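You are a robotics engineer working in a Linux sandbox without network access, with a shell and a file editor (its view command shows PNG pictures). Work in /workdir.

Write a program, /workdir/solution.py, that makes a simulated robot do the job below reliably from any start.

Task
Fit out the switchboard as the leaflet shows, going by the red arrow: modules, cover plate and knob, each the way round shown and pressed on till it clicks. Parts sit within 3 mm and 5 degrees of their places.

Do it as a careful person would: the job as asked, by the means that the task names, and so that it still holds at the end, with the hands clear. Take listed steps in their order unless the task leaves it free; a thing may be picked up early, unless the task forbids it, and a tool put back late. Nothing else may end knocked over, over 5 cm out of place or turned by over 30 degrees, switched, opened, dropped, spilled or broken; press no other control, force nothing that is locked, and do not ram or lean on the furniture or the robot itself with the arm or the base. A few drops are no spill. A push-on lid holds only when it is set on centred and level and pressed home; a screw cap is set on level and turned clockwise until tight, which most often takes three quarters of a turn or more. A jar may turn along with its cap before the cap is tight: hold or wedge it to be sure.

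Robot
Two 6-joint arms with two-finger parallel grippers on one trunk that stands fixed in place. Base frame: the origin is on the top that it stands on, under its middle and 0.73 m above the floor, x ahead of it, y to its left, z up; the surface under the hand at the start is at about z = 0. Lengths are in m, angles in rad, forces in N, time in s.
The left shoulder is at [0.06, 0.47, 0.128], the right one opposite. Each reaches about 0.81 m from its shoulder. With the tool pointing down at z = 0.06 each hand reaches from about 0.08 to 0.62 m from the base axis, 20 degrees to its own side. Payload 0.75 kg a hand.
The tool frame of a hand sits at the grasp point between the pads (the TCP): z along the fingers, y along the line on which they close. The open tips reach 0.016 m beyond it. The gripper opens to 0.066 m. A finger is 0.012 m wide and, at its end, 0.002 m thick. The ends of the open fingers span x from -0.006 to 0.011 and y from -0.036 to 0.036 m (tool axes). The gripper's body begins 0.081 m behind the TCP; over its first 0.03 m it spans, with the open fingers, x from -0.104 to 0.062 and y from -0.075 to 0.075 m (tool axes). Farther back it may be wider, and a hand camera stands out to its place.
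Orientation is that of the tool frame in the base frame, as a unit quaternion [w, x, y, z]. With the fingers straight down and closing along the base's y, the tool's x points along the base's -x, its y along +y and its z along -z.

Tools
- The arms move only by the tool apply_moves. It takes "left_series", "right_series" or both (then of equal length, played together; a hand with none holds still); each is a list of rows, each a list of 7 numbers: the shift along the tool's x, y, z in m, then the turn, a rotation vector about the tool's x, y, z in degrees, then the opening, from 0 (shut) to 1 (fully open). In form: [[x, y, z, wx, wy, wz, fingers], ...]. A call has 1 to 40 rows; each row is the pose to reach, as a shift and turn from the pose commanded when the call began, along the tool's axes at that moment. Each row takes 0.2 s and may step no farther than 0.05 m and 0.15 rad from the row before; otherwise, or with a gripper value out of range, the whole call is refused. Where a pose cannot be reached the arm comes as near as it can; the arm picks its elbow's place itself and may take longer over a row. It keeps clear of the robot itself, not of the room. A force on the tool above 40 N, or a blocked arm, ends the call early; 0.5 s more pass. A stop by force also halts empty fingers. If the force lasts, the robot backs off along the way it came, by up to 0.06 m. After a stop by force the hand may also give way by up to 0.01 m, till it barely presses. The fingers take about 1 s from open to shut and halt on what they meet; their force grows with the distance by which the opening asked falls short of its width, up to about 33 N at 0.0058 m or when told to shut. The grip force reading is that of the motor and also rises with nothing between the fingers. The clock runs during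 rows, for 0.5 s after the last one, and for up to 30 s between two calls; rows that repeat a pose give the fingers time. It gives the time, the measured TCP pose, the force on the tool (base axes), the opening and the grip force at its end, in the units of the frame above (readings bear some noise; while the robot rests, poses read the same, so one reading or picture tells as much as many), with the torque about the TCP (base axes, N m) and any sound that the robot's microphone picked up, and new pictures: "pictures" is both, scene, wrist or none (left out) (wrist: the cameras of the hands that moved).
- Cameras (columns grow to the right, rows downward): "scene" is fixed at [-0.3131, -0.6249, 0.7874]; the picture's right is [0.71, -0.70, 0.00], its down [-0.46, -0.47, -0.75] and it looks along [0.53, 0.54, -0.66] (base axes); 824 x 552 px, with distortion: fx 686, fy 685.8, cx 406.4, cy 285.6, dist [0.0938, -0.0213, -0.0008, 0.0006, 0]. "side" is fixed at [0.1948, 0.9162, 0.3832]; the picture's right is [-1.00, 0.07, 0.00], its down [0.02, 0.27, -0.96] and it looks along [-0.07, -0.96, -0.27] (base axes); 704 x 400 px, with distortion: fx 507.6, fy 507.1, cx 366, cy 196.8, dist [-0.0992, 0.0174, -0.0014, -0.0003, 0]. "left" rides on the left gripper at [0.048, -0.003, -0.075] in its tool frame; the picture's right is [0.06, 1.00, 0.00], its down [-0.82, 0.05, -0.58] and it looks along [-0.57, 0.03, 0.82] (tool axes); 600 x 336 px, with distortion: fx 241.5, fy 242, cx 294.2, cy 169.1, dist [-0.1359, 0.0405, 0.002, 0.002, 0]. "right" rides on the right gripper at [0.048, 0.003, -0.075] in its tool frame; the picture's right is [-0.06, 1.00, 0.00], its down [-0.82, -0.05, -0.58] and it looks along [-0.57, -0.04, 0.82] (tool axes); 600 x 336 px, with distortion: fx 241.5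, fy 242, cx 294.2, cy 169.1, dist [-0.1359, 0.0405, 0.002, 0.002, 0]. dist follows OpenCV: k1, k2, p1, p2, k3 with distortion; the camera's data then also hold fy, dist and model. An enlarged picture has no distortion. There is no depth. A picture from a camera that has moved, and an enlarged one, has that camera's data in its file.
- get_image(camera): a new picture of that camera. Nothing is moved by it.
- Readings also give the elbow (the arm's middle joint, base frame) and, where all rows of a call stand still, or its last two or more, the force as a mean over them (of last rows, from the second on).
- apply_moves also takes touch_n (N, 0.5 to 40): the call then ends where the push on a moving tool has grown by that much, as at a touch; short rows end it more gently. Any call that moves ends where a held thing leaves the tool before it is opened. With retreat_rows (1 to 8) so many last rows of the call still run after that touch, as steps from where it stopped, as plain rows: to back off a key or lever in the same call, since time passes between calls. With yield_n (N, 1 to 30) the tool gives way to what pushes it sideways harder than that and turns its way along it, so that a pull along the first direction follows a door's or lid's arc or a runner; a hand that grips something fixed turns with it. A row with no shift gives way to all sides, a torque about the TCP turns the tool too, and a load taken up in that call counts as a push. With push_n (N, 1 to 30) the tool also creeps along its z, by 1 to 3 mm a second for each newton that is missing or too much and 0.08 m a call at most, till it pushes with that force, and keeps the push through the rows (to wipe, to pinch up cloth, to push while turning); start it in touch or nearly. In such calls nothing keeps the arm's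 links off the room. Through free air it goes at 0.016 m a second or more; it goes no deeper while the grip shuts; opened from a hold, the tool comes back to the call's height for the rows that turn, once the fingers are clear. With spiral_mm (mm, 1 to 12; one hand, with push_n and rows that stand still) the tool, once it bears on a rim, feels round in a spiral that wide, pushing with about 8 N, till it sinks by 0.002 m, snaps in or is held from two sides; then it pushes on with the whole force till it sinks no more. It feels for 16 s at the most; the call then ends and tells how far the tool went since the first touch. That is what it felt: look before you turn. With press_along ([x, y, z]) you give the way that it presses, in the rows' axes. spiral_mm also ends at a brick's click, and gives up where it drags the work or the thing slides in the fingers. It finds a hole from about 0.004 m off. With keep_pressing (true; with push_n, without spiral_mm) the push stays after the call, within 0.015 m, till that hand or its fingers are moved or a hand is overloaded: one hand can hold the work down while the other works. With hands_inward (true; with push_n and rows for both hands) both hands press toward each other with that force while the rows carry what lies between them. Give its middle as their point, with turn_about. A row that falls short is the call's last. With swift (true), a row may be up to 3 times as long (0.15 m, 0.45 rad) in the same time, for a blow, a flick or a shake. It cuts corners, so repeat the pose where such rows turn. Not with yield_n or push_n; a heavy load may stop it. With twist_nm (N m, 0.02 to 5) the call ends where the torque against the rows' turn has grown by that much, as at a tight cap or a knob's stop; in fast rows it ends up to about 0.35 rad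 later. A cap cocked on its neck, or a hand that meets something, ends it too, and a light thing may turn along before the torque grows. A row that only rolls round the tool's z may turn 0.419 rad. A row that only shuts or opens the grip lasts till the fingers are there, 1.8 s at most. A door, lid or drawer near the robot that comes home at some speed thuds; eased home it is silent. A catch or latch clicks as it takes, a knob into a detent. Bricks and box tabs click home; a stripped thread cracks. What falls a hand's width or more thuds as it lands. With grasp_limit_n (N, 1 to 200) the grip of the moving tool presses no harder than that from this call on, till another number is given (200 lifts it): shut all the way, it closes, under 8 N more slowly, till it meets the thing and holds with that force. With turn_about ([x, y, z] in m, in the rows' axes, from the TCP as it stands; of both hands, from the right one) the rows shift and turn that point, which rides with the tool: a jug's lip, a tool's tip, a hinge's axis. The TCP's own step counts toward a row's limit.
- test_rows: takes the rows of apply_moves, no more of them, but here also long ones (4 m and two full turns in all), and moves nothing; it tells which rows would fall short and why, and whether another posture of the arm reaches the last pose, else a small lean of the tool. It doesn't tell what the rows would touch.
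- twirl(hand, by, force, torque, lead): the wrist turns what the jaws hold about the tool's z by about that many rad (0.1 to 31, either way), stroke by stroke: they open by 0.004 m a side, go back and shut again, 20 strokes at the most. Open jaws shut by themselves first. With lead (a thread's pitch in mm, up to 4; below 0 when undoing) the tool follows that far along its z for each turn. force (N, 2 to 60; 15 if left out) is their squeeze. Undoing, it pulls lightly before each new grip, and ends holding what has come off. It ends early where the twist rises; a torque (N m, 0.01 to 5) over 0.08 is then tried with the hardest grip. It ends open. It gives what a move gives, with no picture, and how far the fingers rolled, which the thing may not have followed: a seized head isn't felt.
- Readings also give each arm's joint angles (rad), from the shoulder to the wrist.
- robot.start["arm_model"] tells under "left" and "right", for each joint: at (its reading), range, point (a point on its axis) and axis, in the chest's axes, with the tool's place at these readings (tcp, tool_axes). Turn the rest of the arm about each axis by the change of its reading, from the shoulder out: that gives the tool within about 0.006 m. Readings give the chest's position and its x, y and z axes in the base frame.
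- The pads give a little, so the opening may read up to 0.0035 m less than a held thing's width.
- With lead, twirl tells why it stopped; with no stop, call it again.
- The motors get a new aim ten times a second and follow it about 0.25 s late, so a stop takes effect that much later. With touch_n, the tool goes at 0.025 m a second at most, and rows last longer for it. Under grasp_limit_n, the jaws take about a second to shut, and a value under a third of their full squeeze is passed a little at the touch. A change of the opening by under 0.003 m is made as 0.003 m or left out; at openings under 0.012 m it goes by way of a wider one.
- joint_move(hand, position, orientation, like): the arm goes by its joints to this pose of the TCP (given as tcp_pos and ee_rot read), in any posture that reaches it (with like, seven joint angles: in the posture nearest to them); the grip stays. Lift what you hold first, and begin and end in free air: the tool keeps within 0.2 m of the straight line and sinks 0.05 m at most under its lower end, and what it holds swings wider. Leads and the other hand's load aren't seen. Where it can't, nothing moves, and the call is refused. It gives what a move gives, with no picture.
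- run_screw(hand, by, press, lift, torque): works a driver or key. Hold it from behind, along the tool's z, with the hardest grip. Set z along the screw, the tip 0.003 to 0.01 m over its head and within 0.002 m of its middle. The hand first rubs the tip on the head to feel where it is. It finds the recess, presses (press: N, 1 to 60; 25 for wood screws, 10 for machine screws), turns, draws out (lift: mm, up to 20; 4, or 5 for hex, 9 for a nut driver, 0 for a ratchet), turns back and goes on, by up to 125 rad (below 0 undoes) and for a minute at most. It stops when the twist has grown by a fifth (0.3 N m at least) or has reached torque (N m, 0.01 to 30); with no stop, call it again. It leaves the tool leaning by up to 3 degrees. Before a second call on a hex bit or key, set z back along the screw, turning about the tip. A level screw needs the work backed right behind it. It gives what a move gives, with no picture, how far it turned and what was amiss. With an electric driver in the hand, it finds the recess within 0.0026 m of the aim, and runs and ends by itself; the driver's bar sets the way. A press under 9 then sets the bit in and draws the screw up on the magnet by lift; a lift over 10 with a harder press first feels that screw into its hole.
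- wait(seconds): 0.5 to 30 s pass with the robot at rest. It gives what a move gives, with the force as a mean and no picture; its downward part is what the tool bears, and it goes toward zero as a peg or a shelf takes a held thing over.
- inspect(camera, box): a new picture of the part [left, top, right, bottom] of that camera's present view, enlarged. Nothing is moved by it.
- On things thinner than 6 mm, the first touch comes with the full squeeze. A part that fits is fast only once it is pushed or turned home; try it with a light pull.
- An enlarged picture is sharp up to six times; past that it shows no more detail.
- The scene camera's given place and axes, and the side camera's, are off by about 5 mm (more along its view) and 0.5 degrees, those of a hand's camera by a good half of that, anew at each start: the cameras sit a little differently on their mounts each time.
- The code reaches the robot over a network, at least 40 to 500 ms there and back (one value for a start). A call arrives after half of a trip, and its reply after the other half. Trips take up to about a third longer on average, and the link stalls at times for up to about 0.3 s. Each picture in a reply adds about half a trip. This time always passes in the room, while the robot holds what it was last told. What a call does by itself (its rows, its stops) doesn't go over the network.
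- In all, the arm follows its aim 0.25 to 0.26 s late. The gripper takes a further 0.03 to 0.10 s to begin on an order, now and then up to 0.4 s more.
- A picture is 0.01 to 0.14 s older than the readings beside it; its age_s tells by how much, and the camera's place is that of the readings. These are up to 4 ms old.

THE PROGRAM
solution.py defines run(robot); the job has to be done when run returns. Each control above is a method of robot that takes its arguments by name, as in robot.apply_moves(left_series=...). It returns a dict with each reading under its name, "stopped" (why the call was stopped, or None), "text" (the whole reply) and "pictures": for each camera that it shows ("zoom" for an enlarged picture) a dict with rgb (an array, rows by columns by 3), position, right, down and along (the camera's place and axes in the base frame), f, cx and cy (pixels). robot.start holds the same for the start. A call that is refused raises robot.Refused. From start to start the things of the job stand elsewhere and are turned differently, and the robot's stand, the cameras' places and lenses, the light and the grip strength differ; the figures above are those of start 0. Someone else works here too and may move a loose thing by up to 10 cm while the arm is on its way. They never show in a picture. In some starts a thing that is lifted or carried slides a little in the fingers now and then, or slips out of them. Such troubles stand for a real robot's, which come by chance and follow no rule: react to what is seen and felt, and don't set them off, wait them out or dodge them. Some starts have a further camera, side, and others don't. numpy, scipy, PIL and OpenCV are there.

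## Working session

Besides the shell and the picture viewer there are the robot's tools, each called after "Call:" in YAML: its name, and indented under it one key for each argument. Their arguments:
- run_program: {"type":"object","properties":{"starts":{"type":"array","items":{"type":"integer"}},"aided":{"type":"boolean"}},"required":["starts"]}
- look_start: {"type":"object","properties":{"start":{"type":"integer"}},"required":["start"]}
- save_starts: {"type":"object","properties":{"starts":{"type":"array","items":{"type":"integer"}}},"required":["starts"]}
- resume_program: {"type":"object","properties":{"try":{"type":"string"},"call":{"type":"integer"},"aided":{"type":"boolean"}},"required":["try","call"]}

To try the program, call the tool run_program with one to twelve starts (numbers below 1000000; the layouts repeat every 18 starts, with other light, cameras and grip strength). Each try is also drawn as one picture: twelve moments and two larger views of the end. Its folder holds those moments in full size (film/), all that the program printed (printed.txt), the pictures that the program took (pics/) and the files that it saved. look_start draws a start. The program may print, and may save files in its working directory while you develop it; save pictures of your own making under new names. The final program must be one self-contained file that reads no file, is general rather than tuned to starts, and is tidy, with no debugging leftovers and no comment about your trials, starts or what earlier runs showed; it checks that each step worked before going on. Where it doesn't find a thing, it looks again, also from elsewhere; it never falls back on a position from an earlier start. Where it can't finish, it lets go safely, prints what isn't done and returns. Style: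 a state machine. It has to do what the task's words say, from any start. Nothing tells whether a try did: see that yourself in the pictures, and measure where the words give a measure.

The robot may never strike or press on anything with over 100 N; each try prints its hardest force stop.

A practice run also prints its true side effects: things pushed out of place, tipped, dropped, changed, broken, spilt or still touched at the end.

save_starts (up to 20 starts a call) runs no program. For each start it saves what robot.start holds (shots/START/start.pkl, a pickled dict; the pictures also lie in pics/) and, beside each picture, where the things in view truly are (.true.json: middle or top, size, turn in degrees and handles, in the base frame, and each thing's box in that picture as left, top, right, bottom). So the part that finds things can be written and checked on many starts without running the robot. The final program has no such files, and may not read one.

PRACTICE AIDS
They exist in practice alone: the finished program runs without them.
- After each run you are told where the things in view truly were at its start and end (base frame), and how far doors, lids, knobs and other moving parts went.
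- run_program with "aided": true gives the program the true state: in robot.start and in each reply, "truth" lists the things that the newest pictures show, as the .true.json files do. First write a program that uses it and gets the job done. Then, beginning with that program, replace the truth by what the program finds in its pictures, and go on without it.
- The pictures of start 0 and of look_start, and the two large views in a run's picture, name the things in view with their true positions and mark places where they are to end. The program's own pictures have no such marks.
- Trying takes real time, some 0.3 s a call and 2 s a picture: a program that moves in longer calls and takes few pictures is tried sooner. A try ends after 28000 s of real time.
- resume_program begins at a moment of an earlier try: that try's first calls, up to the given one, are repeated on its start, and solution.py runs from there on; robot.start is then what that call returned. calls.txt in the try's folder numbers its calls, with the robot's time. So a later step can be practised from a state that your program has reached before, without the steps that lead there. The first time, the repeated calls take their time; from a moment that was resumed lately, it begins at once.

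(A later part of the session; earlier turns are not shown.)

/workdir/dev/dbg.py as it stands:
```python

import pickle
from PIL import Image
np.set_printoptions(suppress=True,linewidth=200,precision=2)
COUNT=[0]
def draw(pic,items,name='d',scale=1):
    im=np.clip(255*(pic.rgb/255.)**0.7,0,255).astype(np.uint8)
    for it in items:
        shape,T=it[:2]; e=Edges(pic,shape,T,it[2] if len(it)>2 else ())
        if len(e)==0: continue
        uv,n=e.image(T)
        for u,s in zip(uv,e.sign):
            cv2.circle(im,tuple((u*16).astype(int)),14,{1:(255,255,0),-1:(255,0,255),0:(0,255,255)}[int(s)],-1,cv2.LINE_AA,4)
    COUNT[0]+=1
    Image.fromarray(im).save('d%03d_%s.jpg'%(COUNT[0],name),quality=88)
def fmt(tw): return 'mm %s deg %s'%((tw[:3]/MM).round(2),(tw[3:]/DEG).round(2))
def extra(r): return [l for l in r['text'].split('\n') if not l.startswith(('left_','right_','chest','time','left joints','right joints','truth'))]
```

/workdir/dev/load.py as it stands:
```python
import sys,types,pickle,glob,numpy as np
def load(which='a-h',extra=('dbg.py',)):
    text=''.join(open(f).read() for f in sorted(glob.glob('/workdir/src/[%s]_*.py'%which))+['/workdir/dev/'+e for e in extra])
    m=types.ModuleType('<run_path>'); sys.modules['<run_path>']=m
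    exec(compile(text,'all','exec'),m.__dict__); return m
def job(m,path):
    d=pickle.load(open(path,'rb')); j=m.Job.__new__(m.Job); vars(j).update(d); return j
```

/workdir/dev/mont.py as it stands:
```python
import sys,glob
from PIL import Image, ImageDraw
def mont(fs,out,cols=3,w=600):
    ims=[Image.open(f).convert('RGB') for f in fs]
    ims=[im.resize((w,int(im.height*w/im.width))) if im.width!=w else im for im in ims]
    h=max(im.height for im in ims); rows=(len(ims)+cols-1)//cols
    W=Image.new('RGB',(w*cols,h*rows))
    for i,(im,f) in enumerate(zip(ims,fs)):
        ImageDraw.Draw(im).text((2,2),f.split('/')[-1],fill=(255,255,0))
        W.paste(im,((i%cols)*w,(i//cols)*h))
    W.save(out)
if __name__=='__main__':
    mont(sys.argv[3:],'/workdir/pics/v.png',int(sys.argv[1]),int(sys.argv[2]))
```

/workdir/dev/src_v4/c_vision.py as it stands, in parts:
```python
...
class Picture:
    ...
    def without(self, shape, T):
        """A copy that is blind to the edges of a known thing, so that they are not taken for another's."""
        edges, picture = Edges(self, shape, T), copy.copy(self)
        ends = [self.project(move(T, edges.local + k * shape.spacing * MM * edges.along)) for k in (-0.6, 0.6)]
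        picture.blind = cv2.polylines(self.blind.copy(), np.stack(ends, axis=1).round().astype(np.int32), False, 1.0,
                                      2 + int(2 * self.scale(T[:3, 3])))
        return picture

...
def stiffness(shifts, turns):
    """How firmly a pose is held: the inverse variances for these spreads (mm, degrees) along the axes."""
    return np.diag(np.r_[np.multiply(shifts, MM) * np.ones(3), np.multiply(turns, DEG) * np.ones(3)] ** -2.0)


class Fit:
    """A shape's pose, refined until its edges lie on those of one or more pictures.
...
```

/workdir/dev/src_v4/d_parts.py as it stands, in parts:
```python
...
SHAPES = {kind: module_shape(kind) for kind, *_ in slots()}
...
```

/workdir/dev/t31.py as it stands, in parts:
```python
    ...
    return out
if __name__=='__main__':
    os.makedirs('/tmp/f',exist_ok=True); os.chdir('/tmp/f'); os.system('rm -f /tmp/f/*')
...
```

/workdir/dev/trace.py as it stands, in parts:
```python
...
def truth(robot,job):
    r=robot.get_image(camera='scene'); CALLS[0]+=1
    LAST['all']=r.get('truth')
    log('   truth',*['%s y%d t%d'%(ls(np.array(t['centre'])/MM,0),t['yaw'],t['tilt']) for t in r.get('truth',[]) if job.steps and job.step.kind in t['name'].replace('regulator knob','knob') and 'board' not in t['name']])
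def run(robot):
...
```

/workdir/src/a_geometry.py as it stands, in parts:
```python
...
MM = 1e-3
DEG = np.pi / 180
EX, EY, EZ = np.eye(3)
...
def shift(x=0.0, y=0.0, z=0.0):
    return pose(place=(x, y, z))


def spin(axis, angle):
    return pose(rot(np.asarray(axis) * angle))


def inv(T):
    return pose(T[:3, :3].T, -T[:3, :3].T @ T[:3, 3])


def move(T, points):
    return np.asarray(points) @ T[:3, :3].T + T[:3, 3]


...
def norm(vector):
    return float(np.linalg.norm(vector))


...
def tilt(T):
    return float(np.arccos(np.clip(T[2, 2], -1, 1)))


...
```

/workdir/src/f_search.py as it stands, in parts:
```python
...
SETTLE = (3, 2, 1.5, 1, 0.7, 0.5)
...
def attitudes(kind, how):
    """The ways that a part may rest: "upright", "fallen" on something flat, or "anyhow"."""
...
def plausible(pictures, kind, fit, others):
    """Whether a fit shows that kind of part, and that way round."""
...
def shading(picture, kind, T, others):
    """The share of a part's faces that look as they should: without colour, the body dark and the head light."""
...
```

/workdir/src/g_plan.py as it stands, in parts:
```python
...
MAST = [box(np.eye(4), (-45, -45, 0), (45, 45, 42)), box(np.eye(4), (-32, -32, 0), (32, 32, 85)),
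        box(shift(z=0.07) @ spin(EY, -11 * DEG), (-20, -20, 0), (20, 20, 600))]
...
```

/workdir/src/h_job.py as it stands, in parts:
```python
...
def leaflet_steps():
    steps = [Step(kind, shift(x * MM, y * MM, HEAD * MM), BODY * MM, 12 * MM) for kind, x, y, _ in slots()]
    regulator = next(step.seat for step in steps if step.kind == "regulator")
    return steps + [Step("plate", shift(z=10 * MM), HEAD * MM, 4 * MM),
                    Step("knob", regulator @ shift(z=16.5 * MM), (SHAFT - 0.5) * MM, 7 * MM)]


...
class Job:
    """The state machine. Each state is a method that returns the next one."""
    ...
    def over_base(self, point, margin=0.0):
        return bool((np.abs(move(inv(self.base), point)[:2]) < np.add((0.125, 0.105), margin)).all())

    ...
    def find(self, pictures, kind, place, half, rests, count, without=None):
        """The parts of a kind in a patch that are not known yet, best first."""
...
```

```bash
cd /workdir; n=$(grep -n "DROP" runs/033_start134/trace.txt | head -1 | cut -d: -f1); sed -n "$((n-3)),\$p" runs/033_start134/trace.txt | grep -v "^   see .* q0\.[0-4]" | cut -c1-170 | head -120
```

```text
insert regulator call 305 t 354
   see 59 regulator q0.79 v0.83 [0.0 -0.1 -0.2] [-0.1 0.1 0.1]
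   see 60 base q0.92 v0.22 [0.2 -0.2 2.3] [-0.2 0.3 -0.0]
   DROP regulator [45.5 34.7 68.2] y0 t1
TROUBLE test drop ['insert:1792', 'descend:827']
   truth [225.0 -40.0 72.0] y-90 t25
recover regulator call 315 t 366
   grip 66.0 65.5
press regulator call 319 t 369
   see 61 base q0.79 v0.38 [-0.3 0.4 -2.4] [0.3 -0.2 -0.1]
   off None
the regulator is not in its seat
lose regulator call 323 t 372
   blocked by robot
   see 62 base q0.85 v0.85 [-1.1 -0.7 0.5] [-0.2 0.1 -0.1]
   see 63 base q0.84 v0.87 [-0.3 0.1 -0.1] [0.2 0.1 0.0]
   see 64 base q0.77 v0.88 [-1.3 0.0 -0.4] [-0.0 0.3 -0.0]
   truth [225.0 -40.0 72.0] y-90 t25
   search 64 regulator [212.0 -50.0 58.0] p4 n46 13s 
   search 64 regulator [177.0 -64.0 58.0] p4 n46 12s 
   search 64 regulator [297.0 -64.0 18.0] p4 n46 16s 
   search 64 regulator [177.0 56.0 58.0] p4 n46 11s 
   search 64 regulator [297.0 56.0 18.0] p4 n46 14s 
   search 64 regulator [177.0 -184.0 18.0] p4 n46 11s 
   search 64 regulator [57.0 -64.0 18.0] p4 n46 11s 
   search 64 regulator [297.0 -184.0 18.0] p4 n46 15s 
   search 64 regulator [57.0 56.0 18.0] p4 n46 16s 
   search 64 regulator [57.0 -184.0 18.0] p4 n46 15s 
   search 68 regulator [177.0 176.0 18.0] p4 n46 18s 0.66 [131.8 250.7 32.5] y90 t1 | 0.61 [131.7 250.5 32.8] y-90 t1
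   search 68 regulator [297.0 176.0 18.0] p4 n46 15s 
   search 68 regulator [57.0 176.0 18.0] p4 n46 14s 
   see 69 base q0.79 v0.86 [0.9 -1.0 -0.3] [-0.2 -0.2 -0.3]
   see 70 base q0.79 v0.85 [0.2 -0.1 0.2] [-0.0 0.0 0.0]
   search 71 regulator [50.0 120.0 3.0] p1 n7 1s 0.64 [141.2 248.0 7.2] y-90 t155
   see 72 base q0.79 v0.89 [0.9 0.8 0.6] [0.3 0.0 0.2]
   see 73 base q0.78 v0.87 [1.4 -0.2 0.7] [-0.1 -0.4 0.2]
   search 74 regulator [0.0 80.0 3.0] p1 n7 1s 0.60 [30.5 30.3 28.4] y-91 t99
   search 75 regulator [160.0 240.0 3.0] p1 n7 1s 0.84 [134.7 245.5 7.0] y1 t174
   search 76 regulator [160.0 -400.0 3.0] p1 n7 1s 0.60 [189.3 -349.2 31.7] y-1 t72
approach regulator call 462 t 760
   plan right 0.2s bench [359.9 -440.0 28.8] y0 t0 w44/58 z[0.01 -0.5 -0.87] x[-0.0 -0.9 0.5]
   search 77 regulator [189.0 -363.0 5.0] p1 n8 1s 
   search 78 regulator [189.0 -363.0 5.0] p1 n8 1s 0.63 [192.0 -346.2 36.8] y-79 t74
approach regulator call 471 t 769
   plan right 0.1s bench [359.9 -440.0 28.8] y120 t0 w45/58 z[-0.04 -0.5 -0.86] x[0.0 -0.9 0.5]
   search 79 regulator [192.0 -361.0 8.0] p1 n8 1s 0.62 [194.5 -342.2 34.8] y3 t70
grasp regulator call 475 t 774
   plan right 0.9s bench [419.9 -510.0 28.8] y-150 t0 w44/58 z[-0.08 -0.35 -0.93] x[0.1 -0.9 0.3]
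   settle [-0.9 -0.1 -0.7] [-0.0 -0.0 -1.0]
approach regulator call 479 t 777
   plan right 0.2s bench [419.9 -510.0 28.8] y-150 t0 w44/58 z[-0.08 -0.35 -0.93] x[0.1 -0.9 0.3]
   search 81 regulator [195.0 -356.0 6.0] p1 n8 1s 
dismiss regulator call 487 t 787
   search 82 regulator [480.0 560.0 3.0] p1 n7 1s 0.67 [497.2 602.2 32.6] y0 t85
approach regulator call 578 t 904
   plan left 0.2s bench [419.9 510.0 28.8] y30 t0 w44/58 z[-0.0 0.6 -0.8] x[0.0 0.8 0.6]
   search 83 regulator [497.0 617.0 9.0] p1 n8 1s 
dismiss regulator call 586 t 912
   see 84 base q0.78 v0.90 [-0.2 -0.3 -0.5] [-0.2 0.0 -0.1]
   search 85 regulator [160.0 -80.0 3.0] p1 n46 6s 0.64 [203.7 -173.9 31.4] y-1 t88 | 0.62 [205.2 -173.9 34.1] y178 t88
approach regulator call 592 t 926
   plan right 0.7s bench [359.9 -454.5 23.5] y0 t76 w19/33 z[0.0 -0.03 -1.0] x[-1.0 -0.0 -0.0]
   see 86 base q0.56 v0.23 [-3.4 -1.0 -0.6] [-0.0 0.7 0.9]
   search 87 regulator [204.0 -159.0 2.0] p1 n8 1s 
   see 88 base q0.78 v0.69 [5.0 -1.6 -0.8] [-0.2 -0.6 -1.1]
dismiss regulator call 603 t 944
   see 89 base q0.80 v0.87 [-0.1 0.0 -0.1] [0.1 0.1 -0.1]
   search 90 regulator [0.0 -80.0 3.0] p1 n46 3s 0.63 [90.9 -96.1 30.2] y-138 t68
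approach regulator call 626 t 985
   plan right 0.4s bench [347.0 -447.4 22.6] y30 t83 w19/33 z[0.38 0.16 -0.91] x[-0.0 1.0 0.2]
   see 91 base q0.78 v0.43 [-3.3 4.1 4.1] [0.6 0.2 1.1]
   search 92 regulator [77.0 -96.0 -4.0] p1 n8 1s 
   see 93 base q0.83 v0.47 [4.4 -1.0 -1.0] [0.2 -0.1 -0.9]
dismiss regulator call 637 t 998
   search 94 regulator [0.0 80.0 3.0] p1 n46 4s 0.76 [-3.3 -13.8 32.4] y-176 t46 | 0.74 [-23.6 -7.5 38.6] y51 t49
approach regulator call 646 t 1019
   plan left 0.3s bench [359.9 425.5 23.5] y0 t76 w44/58 z[-0.18 0.2 -0.96] x[-1.0 -0.1 0.2]
   see 95 base q0.93 v0.29 [-0.6 0.9 -0.7] [-0.1 0.3 0.3]
   search 96 regulator [59.0 40.0 8.0] p1 n8 1s 
   see 97 base q0.89 v0.66 [-3.7 -0.4 -1.2] [0.4 0.3 -0.4]
dismiss regulator call 660 t 1035
   search 98 regulator [160.0 240.0 3.0] p1 n46 4s 0.62 [139.6 247.3 19.1] y90 t175 | 0.61 [136.6 244.2 16.2] y177 t152
   search 99 regulator [480.0 80.0 3.0] p1 n46 4s 0.62 [399.3 35.2 41.6] y164 t75
approach regulator call 678 t 1071
   plan left 0.6s bench [347.0 432.6 22.6] y30 t83 w45/58 z[0.17 -0.08 -0.98] x[1.0 0.0 0.2]
   blocked by robot
   search 100 regulator [385.0 35.0 13.0] p1 n8 1s 0.64 [403.0 52.2 29.9] y-89 t82
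grasp regulator call 685 t 1079
   plan left 0.8s bench [359.9 454.5 23.5] y0 t76 w40/54 z[0.17 -0.09 -0.98] x[1.0 0.0 0.2]
   settle [-0.4 1.3 -0.1] [-4.0 6.0 0.0]
approach regulator call 691 t 1085
   plan left 0.5s bench [359.9 454.5 23.5] y0 t76 w40/54 z[0.17 -0.09 -0.98] x[1.0 0.0 0.2]
   search 102 regulator [388.0 52.0 4.0] p1 n8 1s 0.67 [405.3 36.9 16.0] y90 t107
grasp regulator call 695 t 1088
   plan left 0.8s bench [359.9 425.5 23.5] y0 t76 w40/54 z[0.17 0.03 -0.98] x[1.0 0.0 0.2]
   settle [-0.6 1.2 -1.5] [0.0 -1.0 -3.0]
approach regulator call 699 t 1090
   plan left 0.3s bench [359.9 425.5 23.5] y0 t76 w40/54 z[0.17 0.03 -0.98] x[1.0 0.0 0.2]
   search 104 regulator [391.0 37.0 -5.0] p1 n8 1s 
   search 105 regulator [391.0 37.0 -5.0] p1 n8 1s 0.60 [451.1 -71.6 19.5] y84 t79
dismiss regulator call 708 t 1098
   search 106 regulator [320.0 240.0 3.0] p1 n46 5s 0.61 [321.5 309.4 24.2] y-180 t177
approach regulator call 712 t 1107
   plan left 0.6s bench [427.3 522.9 22.6] y60 t83 w35/49 z[-0.69 -0.03 -0.72] x[-0.7 0.0 0.7]
   search 107 regulator [321.0 310.0 23.0] p1 n8 1s 
dismiss regulator call 721 t 1118
   search 108 regulator [-140.0 80.0 3.0] p1 n46 4s 0.66 [-203.6 62.0 32.6] y-79 t106
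approach regulator call 749 t 1180
   plan left 0.2s bench [352.6 452.6 23.5] y30 t76 w40/54 z[0.11 -0.55 -0.83] x[1.0 0.2 -0.0]
   search 109 regulator [-218.0 62.0 3.0] p1 n8 1s 
dismiss regulator call 758 t 1188
   search 110 regulator [0.0 -400.0 3.0] p1 n46 4s 0.60 [71.3 -372.8 31.5] y-134 t111
approach regulator call 772 t 1215
   plan right 0.5s bench [345.1 -440.0 22.6] y0 t83 w45/58 z[0.3 -0.04 -0.95] x[-0.1 -1.0 -0.0]
   search 111 regulator [72.0 -359.0 6.0] p1 n8 1s 
dismiss regulator call 781 t 1225
   search 112 regulator [-140.0 240.0 3.0] p1 n46 3s 0.61 [-204.3 179.9 36.2] y74 t107 | 0.61 [-205.1 180.6 33.4] y83 t107
approach regulator call 794 t 1248
   plan left 0.4s bench [347.0 432.6 22.6] y30 t83 w45/58 z[0.18 -0.64 -0.74] x[1.0 0.3 0.0]
   search 113 regulator [-219.0 180.0 6.0] p1 n8 0s 
```

```bash
cd /workdir; cat > dev/t40.py <<'E'
from load import *
import time,cv2,os
m=load(); globals().update({k:v for k,v in vars(m).items() if not k.startswith('__')})
def read(f):
    ps,kind,base,assembly,floor,loose,truth=pickle.load(open(f,'rb'))
    for p in ps: p.smooth=cv2.GaussianBlur(p.rgb.astype(np.float32),(0,0),0.8); p.blind=p.blind.astype(np.float32)
    tb=[t for t in truth or [] if t['name']=='switchboard base']
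    if not tb: return None
    off=base[:3,3]-(np.array(tb[0]['centre'])+(0,0,0.0278))
    c=[t for t in truth if kind in t['name'].replace('regulator knob','knob') and 'board' not in t['name']]
    seats=[base@s.seat for s in leaflet_steps() if s.kind==kind]
    c=[t for t in c if not (kind=='switch' and t['tilt']<3 and abs(t['centre'][2]-0.059)<0.002)]
    c=[t for t in c if not any(norm(np.array(t['centre'])+off-p.middle)<0.012 for p in loose if p.kind==kind)]
    c.sort(key=lambda t: norm(np.array(t['centre'])+off-base[:3,3]))
    if not c: return None
    return ps,kind,base,assembly,floor,loose,np.array(c[0]['centre'])+off,c[0]['tilt'],c[0]['yaw']
if __name__=='__main__':
    for f in sorted(glob.glob('/workdir/runs/*/lost*.pkl')):
        try: r=read(f)
        except Exception as e: print(f,'ERR',e); continue
        if r: print(f[14:],r[1],len(r[0]),(move(inv(r[2]),r[6])/MM).round(),r[7],r[8])
E
cd dev; python3 t40.py
```

```text
/workdir/runs/018_start0/lost0120.pkl ERR 'numpy.ndarray' object has no attribute 'rgb'
/workdir/runs/018_start0/lost0272.pkl ERR 'numpy.ndarray' object has no attribute 'rgb'
/workdir/runs/018_start0/lost0393.pkl ERR 'numpy.ndarray' object has no attribute 'rgb'
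/workdir/runs/018_start0/lost0395.pkl ERR 'numpy.ndarray' object has no attribute 'rgb'
/workdir/runs/018_start0/lost0423.pkl ERR 'numpy.ndarray' object has no attribute 'rgb'
/workdir/runs/018_start0/lost0425.pkl ERR 'numpy.ndarray' object has no attribute 'rgb'
/workdir/runs/018_start0/lost0442.pkl ERR 'numpy.ndarray' object has no attribute 'rgb'
/workdir/runs/018_start0/lost0444.pkl ERR 'numpy.ndarray' object has no attribute 'rgb'
/workdir/runs/018_start0/lost0817.pkl ERR 'numpy.ndarray' object has no attribute 'rgb'
/workdir/runs/018_start0/lost0822.pkl ERR 'numpy.ndarray' object has no attribute 'rgb'
/workdir/runs/018_start0/lost0993.pkl ERR 'numpy.ndarray' object has no attribute 'rgb'
/workdir/runs/018_start0/lost0998.pkl ERR 'numpy.ndarray' object has no attribute 'rgb'
/workdir/runs/018_start0/lost1002.pkl ERR 'numpy.ndarray' object has no attribute 'rgb'
/workdir/runs/018_start2/lost0111.pkl ERR 'numpy.ndarray' object has no attribute 'rgb'
/workdir/runs/018_start2/lost0253.pkl ERR 'numpy.ndarray' object has no attribute 'rgb'
/workdir/runs/018_start2/lost0255.pkl ERR 'numpy.ndarray' object has no attribute 'rgb'
/workdir/runs/018_start2/lost0426.pkl ERR 'numpy.ndarray' object has no attribute 'rgb'
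/workdir/runs/018_start2/lost0652.pkl ERR 'numpy.ndarray' object has no attribute 'rgb'
/workdir/runs/018_start2/lost0804.pkl ERR 'numpy.ndarray' object has no attribute 'rgb'
/workdir/runs/018_start2/lost1092.pkl ERR 'numpy.ndarray' object has no attribute 'rgb'
/workdir/runs/018_start2/lost1097.pkl ERR 'numpy.ndarray' object has no attribute 'rgb'
/workdir/runs/018_start4/lost0211.pkl ERR 'numpy.ndarray' object has no attribute 'rgb'
/workdir/runs/018_start4/lost0589.pkl ERR 'numpy.ndarray' object has no attribute 'rgb'
/workdir/runs/018_start4/lost0739.pkl ERR 'numpy.ndarray' object has no attribute 'rgb'
/workdir/runs/018_start4/lost0744.pkl ERR 'numpy.ndarray' object has no attribute 'rgb'
/workdir/runs/018_start4/lost0924.pkl ERR 'numpy.ndarray' object has no attribute 'rgb'
/workdir/runs/018_start4/lost0929.pkl ERR 'numpy.ndarray' object has no attribute 'rgb'
/workdir/runs/018_start4/lost0933.pkl ERR 'numpy.ndarray' object has no attribute 'rgb'
/workdir/runs/018_start4/lost1077.pkl ERR 'numpy.ndarray' object has no attribute 'rgb'
/workdir/runs/018_start4/lost1082.pkl ERR 'numpy.ndarray' object has no attribute 'rgb'
019_start13/lost0178.pkl plate 4 [250.  79. -39.] 0 -90.0
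023_start0/lost0134.pkl switch 4 [-32. 188. -35.] 105 -75.0
023_start2/lost0174.pkl socket 4 [-154.  -49.  -35.] 73 -79.0
023_start5/lost0087.pkl regulator 4 [14. 25. 21.] 0 -91.0
023_start5/lost0188.pkl indicator 4 [-111.  -25.  -17.] 180 110.0
023_start5/lost0211.pkl indicator 4 [-111.  -25.  -17.] 180 110.0
023_start5/lost0234.pkl indicator 4 [-111.  -25.  -17.] 180 110.0
023_start5/lost0257.pkl indicator 4 [-111.  -25.  -17.] 180 110.0
023_start5/lost0280.pkl indicator 4 [-111.  -25.  -17.] 180 110.0
024_start12/lost0348.pkl regulator 4 [ -87. -148.  -39.] 0 179.0
024_start5/lost0550.pkl charger 4 [185. -74. -41.] 0 -90.0
024_start9/lost0246.pkl switch 4 [-460.  207.  -39.] 73 -32.0
024_start9/lost0389.pkl switch 4 [-461.  207.  -39.] 73 -31.0
026_start1/lost0692.pkl blank 4 [-299.   47.  -41.] 0 -89.0
026_start10/lost0809.pkl knob 4 [ 78. 130. -48.] 0 -50.0
026_start14/lost0464.pkl socket 4 [-254.  -48.  -41.] 0 -90.0
026_start14/lost1017.pkl knob 4 [57. 41. 25.] 87 -150.0
026_start4/lost0866.pkl knob 4 [ 305. -104.  -43.] 87 -66.0
026_start9/lost0793.pkl plate 1 [43. 17. 19.] 4 -91.0
026_start9/lost0813.pkl plate 1 [43. 17. 19.] 4 -91.0
026_start9/lost0833.pkl plate 1 [43. 17. 19.] 4 -91.0
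026_start9/lost0853.pkl plate 1 [43. 17. 19.] 4 -91.0
026_start9/lost0873.pkl plate 1 [43. 17. 19.] 4 -91.0
027_start1/lost1089.pkl knob 4 [326. -43. -48.] 0 -12.0
027_start11/lost0364.pkl regulator 4 [-148.  -41.  -35.] 0 -89.0
027_start11/lost0690.pkl blank 4 [-151.   88.  -35.] 73 -87.0
027_start11/lost0833.pkl plate 4 [141.  61. -14.] 24 -85.0
027_start13/lost0834.pkl knob 4 [70. 74. 18.] 180 -168.0
027_start15/lost0163.pkl switch 4 [-33.  40.   9.] 25 -90.0
027_start15/lost0301.pkl switch 4 [ -6. 146. -45.] 83 64.0
027_start17/lost0616.pkl socket 4 [-21. -36.   8.] 17 -91.0
027_start17/lost1381.pkl knob 4 [ 79. -68.  18.] 0 -35.0
027_start8/lost0349.pkl regulator 4 [-165.  -41.  -35.] 0 -90.0
029_start19/lost0814.pkl plate 4 [87. 13.  3.] 37 -87.0
029_start33/lost0821.pkl plate 4 [122.  49. -10.] 27 -90.0
029_start33/lost1119.pkl knob 4 [ 271. -257.  -47.] 87 25.0
029_start40/lost0424.pkl regulator 4 [-20. -38.  12.] 137 -76.0
029_start40/lost0615.pkl indicator 4 [-56. -35.   8.] 26 -90.0
029_start99/lost0796.pkl knob 4 [ 233. -220.  -47.] 87 -91.0
033_start134/lost0343.pkl regulator 4 [45. 41. 12.] 25 -90.0
033_start134/lost1104.pkl regulator 4 [45. 41. 12.] 25 -90.0
033_start134/lost1623.pkl regulator 4 [45. 41. 12.] 25 -90.0
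033_start149/lost0218.pkl switch 4 [-5. 37.  9.] 58 -90.0
033_start149/lost0578.pkl switch 4 [ 1. 37. 10.] 74 -90.0
033_start158/lost0713.pkl knob 4 [33. 43. 25.] 87 -45.0
033_start160/lost0388.pkl indicator 4 [-140.   61.  -39.] 0 -89.0
033_start160/lost0497.pkl socket 4 [-22. -35.   7.] 25 -90.0
033_start160/lost0821.pkl knob 4 [  50. -147.  -52.] 0 37.0
033_start160/lost1721.pkl knob 4 [  50. -147.  -52.] 0 37.0
```

```bash
cd /workdir; cat > dev/t41.py <<'E'
from t40 import *
CASES='''023_start0/lost0134 023_start2/lost0174 023_start5/lost0087 023_start5/lost0188 026_start10/lost0809 026_start14/lost1017 027_start11/lost0690 027_start11/lost0833 027_start13/lost0834 027_start15/lost0163 027_start15/lost0301 027_start17/lost0616 027_start17/lost1381 029_start19/lost0814 029_start33/lost0821 029_start40/lost0424 029_start40/lost0615 033_start134/lost0343 033_start134/lost1104 033_start134/lost1623 033_start149/lost0218 033_start149/lost0578 033_start158/lost0713 033_start160/lost0497 033_start160/lost0821'''.split()
def mkjob(base,assembly,floor,loose):
    j=Job.__new__(Job); j.base,j.assembly,j.floor,j.loose,j.ghosts,j.fixtures=base,assembly,floor,loose,[],list(MAST); return j
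if __name__=='__main__':
  for c in CASES[int(sys.argv[1])::int(sys.argv[2])]:
    ps,kind,base,assembly,floor,loose,centre,tl,yaw=read('/workdir/runs/%s.pkl'%c)
    j=mkjob(base,assembly,floor,loose); spot=centre[:2]+(0.012,-0.008)
    on=j.over_base(np.r_[spot,0],-0.02); t=time.time(); out=[]
    for high in (on,not on)[:1+(kind=='plate')]:
        out+=j.find(ps,kind,np.r_[spot,base[2,3] if high else floor+0.015],0.065,attitudes(kind,'anyhow'),2)
    print(c,kind,'t%d'%tl,'%.0fs'%(time.time()-t),['%.0fmm t%d'%(norm(p.middle-centre)/MM,tilt(p.pose)/DEG) for p in out],flush=True)
E
cd dev; (python3 t41.py 0 2 & python3 t41.py 1 2; wait) | sort
```

```text
023_start0/lost0134 switch t105 16s ['0mm t103', '0mm t103', '0mm t103', '0mm t103', '0mm t103']
023_start2/lost0174 socket t73 16s ['1mm t72', '1mm t72', '1mm t72', '1mm t72', '1mm t72', '1mm t72', '1mm t72', '1mm t72', '1mm t72', '1mm t72', '1mm t72', '1mm t72', '1mm t72']
023_start5/lost0087 regulator t0 18s ['6mm t1', '6mm t1', '6mm t1', '6mm t1', '6mm t1']
023_start5/lost0188 indicator t180 15s ['1mm t178', '1mm t171']
026_start10/lost0809 knob t0 2s ['1mm t178']
026_start14/lost1017 knob t87 2s ['0mm t88', '0mm t88', '1mm t72', '2mm t72', '2mm t72']
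027_start11/lost0690 blank t73 10s []
027_start11/lost0833 plate t24 22s ['2mm t24', '2mm t24', '2mm t24', '2mm t24', '2mm t24', '2mm t24', '3mm t23']
027_start13/lost0834 knob t180 2s []
027_start15/lost0163 switch t25 15s []
027_start15/lost0301 switch t83 16s ['1mm t82', '1mm t82', '1mm t82', '1mm t82', '1mm t82', '1mm t82', '1mm t82', '1mm t82', '1mm t82', '1mm t82', '1mm t82']
027_start17/lost0616 socket t17 20s ['1mm t17', '1mm t17', '1mm t17', '1mm t17', '1mm t17', '1mm t17', '1mm t17', '1mm t17', '1mm t17', '1mm t17', '1mm t17', '1mm t17']
027_start17/lost1381 knob t0 2s ['1mm t0', '1mm t0', '1mm t0']
029_start19/lost0814 plate t37 23s ['1mm t37', '1mm t37', '1mm t37', '1mm t37', '1mm t37', '1mm t37']
029_start33/lost0821 plate t27 24s ['0mm t27', '0mm t27', '0mm t27']
029_start40/lost0424 regulator t137 19s ['6mm t136', '6mm t136', '6mm t136', '6mm t136', '6mm t136', '6mm t136', '6mm t136', '6mm t136', '6mm t136', '6mm t136', '6mm t136', '6mm t136', '6mm t136', '6mm t136', '6mm t136', '6mm t136', '6mm t136', '6mm t136', '6mm t136', '6mm t136', '6mm t136', '6mm t136']
029_start40/lost0615 indicator t26 12s ['1mm t25', '1mm t25', '1mm t25', '1mm t25', '1mm t25', '1mm t25', '1mm t25', '1mm t25', '1mm t25', '1mm t25', '1mm t25', '1mm t25', '1mm t25', '1mm t25']
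033_start134/lost0343 regulator t25 12s []
033_start134/lost1104 regulator t25 16s []
033_start134/lost1623 regulator t25 13s ['5mm t24', '5mm t24', '5mm t24', '5mm t24', '5mm t24', '5mm t24']
033_start149/lost0218 switch t58 14s []
033_start149/lost0578 switch t74 13s []
033_start158/lost0713 knob t87 1s ['1mm t84']
033_start160/lost0497 socket t25 16s ['0mm t25', '0mm t25', '0mm t25', '0mm t25']
033_start160/lost0821 knob t0 2s []
```

```bash
cd /workdir; cat > dev/t42.py <<'E'
from t41 import *
os.makedirs('/tmp/f',exist_ok=True); os.chdir('/tmp/f')
def jam(ps,kind,seat,others):
    shape=SHAPES[kind]; out=[]
    for axis,angle in [(EX,0)]+list(itertools.product((EX,EY),(20,-20,40,-40,60,-60,80,-80))):
        for aside in (0,8,-8):
            T=seat@shift(*np.cross(EZ,axis)*aside*MM+(0,0,-3*MM))@spin(axis,angle*DEG)@shift(*-shape.middle)
            out.append((Fit(ps,shape,T,stiffness(8,15),(7,5,4)+SETTLE,others,150),angle,aside))
    return sorted(out,key=lambda f:-f[0].merit)
if __name__=='__main__':
  for c in sys.argv[1:]:
    ps,kind,base,assembly,floor,loose,centre,tl,yaw=read('/workdir/runs/%s.pkl'%c)
    seat=min((base@s.seat for s in leaflet_steps() if s.kind==kind and not any((np.abs(s.seat[:3,3]-(0,0,0.005)-(lo+hi)/2)<(hi-lo)/2).all() for lo,hi in assembly.boxes[2:])),key=lambda T:norm(T[:3,3]-centre))
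    others=[(assembly,base)]; pw=[p.without(assembly,base) for p in ps]; t=time.time()
    fits=jam(pw,kind,seat,others)
    print(c,kind,tl,'%.0fs'%(time.time()-t))
    for f,a,s in fits[:6]: print('    m%.0f q%.2f seen%.2f sh%s d%.0f t%.0f'%(f.merit,f.quality,f.seen,np.round([shading(p,kind,f.pose,others) for p in pw],2),norm(move(f.pose,SHAPES[kind].middle)-centre)/MM,tilt(f.pose)/DEG),a,s,plausible(pw,kind,f,others))
    for p in ps: draw(p,[(SHAPES[kind],fits[0][0].pose,others)],c.replace('/','_'))
E
cd dev; rm -f /tmp/f/*; (python3 t42.py 027_start15/lost0163 033_start134/lost0343 033_start134/lost1104 027_start17/lost0616 >/tmp/a.txt & python3 t42.py 033_start149/lost0218 033_start149/lost0578 029_start40/lost0615 033_start160/lost0497 > /tmp/b.txt; wait); cat /tmp/a.txt /tmp/b.txt; cd ..; python3 dev/mont.py 2 800 /tmp/f/*149_lost0218*
```

```text
027_start15/lost0163 switch 25 5s
    m118 q0.89 seen0.61 sh[0.98 1.   1.   0.97] d1 t25 -40 -8 True
    m117 q0.89 seen0.61 sh[0.98 1.   1.   0.97] d1 t25 -40 0 True
    m117 q0.89 seen0.61 sh[0.98 1.   1.   0.97] d1 t25 -20 8 True
    m117 q0.89 seen0.61 sh[0.98 1.   1.   0.97] d1 t25 -20 0 True
    m117 q0.89 seen0.59 sh[0.98 1.   1.   0.97] d1 t25 40 8 True
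    m117 q0.89 seen0.60 sh[0.98 1.   1.   0.97] d0 t25 -20 -8 True
033_start134/lost0343 regulator 25 5s
    m136 q0.93 seen0.35 sh[0.98 1.   1.   0.98] d5 t25 -40 -8 False
    m136 q0.93 seen0.35 sh[0.98 1.   1.   0.98] d5 t25 -60 -8 False
    m135 q0.93 seen0.35 sh[0.98 1.   1.   0.98] d5 t25 -40 0 False
    m134 q0.93 seen0.34 sh[0.98 1.   1.   0.98] d5 t25 -20 0 False
    m134 q0.93 seen0.34 sh[0.98 1.   1.   0.98] d5 t25 0 8 False
    m11 q0.45 seen0.40 sh[1.   0.04 0.04 0.98] d15 t21 -20 8 False
033_start134/lost1104 regulator 25 5s
    m110 q0.81 seen0.40 sh[0.98 1.   1.   0.98] d5 t24 -40 0 False
    m110 q0.81 seen0.40 sh[0.98 1.   1.   0.98] d5 t24 -40 -8 False
    m110 q0.81 seen0.40 sh[0.98 1.   1.   0.98] d5 t24 -20 8 False
    m109 q0.81 seen0.40 sh[0.98 1.   1.   0.98] d5 t24 -20 0 False
    m109 q0.81 seen0.40 sh[0.98 1.   1.   0.98] d5 t24 0 8 False
    m38 q0.51 seen0.54 sh[0.76 0.56 0.73 0.92] d2 t41 -60 0 False
027_start17/lost0616 socket 17 5s
    m262 q0.91 seen0.67 sh[0.99 1.   1.   1.  ] d1 t17 -40 -8 True
    m262 q0.91 seen0.67 sh[0.99 1.   1.   1.  ] d1 t17 -40 0 True
    m262 q0.91 seen0.67 sh[0.99 1.   1.   1.  ] d1 t17 -20 8 True
    m262 q0.91 seen0.67 sh[0.99 1.   1.   1.  ] d1 t17 -20 0 True
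    m262 q0.91 seen0.67 sh[0.99 1.   1.   1.  ] d1 t17 -20 0 True
    m262 q0.91 seen0.67 sh[0.99 1.   1.   1.  ] d1 t17 20 0 True
033_start149/lost0218 switch 58 4s
    m53 q0.75 seen0.44 sh[0.98 1.   1.   0.98] d1 t56 20 -8 False
    m53 q0.75 seen0.44 sh[0.98 1.   1.   0.98] d1 t56 40 -8 False
    m51 q0.75 seen0.45 sh[0.98 1.   1.   0.98] d1 t57 60 0 False
    m50 q0.75 seen0.45 sh[0.98 1.   1.   0.98] d1 t58 60 -8 False
    m36 q0.60 seen0.45 sh[1.   1.   1.   0.98] d2 t65 80 0 False
    m3 q0.42 seen0.46 sh[0.9 1.  1.  1. ] d8 t77 80 -8 False
033_start149/lost0578 switch 74 5s
    m7 q0.43 seen0.56 sh[0.47 0.1  0.1  0.04] d12 t88 -80 8 False
    m-0 q0.35 seen0.46 sh[0.33 0.75 0.75 0.26] d6 t26 -20 8 False
    m-0 q0.32 seen0.70 sh[0.55 0.04 0.04 0.98] d1 t93 80 8 False
    m-0 q0.29 seen0.44 sh[0.75 0.75 0.75 1.  ] d13 t37 -40 0 False
    m-0 q0.29 seen0.56 sh[0.37 0.07 0.08 0.03] d13 t59 -60 0 False
    m-0 q0.29 seen0.63 sh[0.57 0.26 0.24 0.79] d14 t85 -80 0 False
029_start40/lost0615 indicator 26 5s
    m185 q0.91 seen0.68 sh[1.   1.   1.   0.98] d1 t26 0 0 True
    m184 q0.91 seen0.67 sh[1.   1.   1.   0.98] d1 t26 -60 -8 True
    m184 q0.91 seen0.67 sh[1.   1.   1.   0.98] d1 t26 -40 0 True
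    m184 q0.91 seen0.68 sh[1.   1.   1.   0.98] d1 t26 0 8 True
    m183 q0.91 seen0.68 sh[1.   1.   1.   0.98] d1 t26 -20 -8 True
    m183 q0.91 seen0.68 sh[1.   1.   1.   0.98] d1 t26 -20 0 True
033_start160/lost0497 socket 25 7s
    m246 q0.89 seen0.69 sh[0.96 1.   1.   0.91] d0 t26 -40 0 True
    m245 q0.89 seen0.68 sh[0.96 1.   1.   0.91] d0 t25 0 8 True
    m245 q0.89 seen0.68 sh[0.96 1.   1.   0.91] d0 t25 0 0 True
    m245 q0.89 seen0.68 sh[0.96 1.   1.   0.91] d0 t25 -20 0 True
    m245 q0.89 seen0.69 sh[0.96 1.   1.   0.91] d0 t26 -60 -8 True
    m245 q0.89 seen0.68 sh[0.96 1.   1.   0.91] d0 t25 -40 -8 True
```

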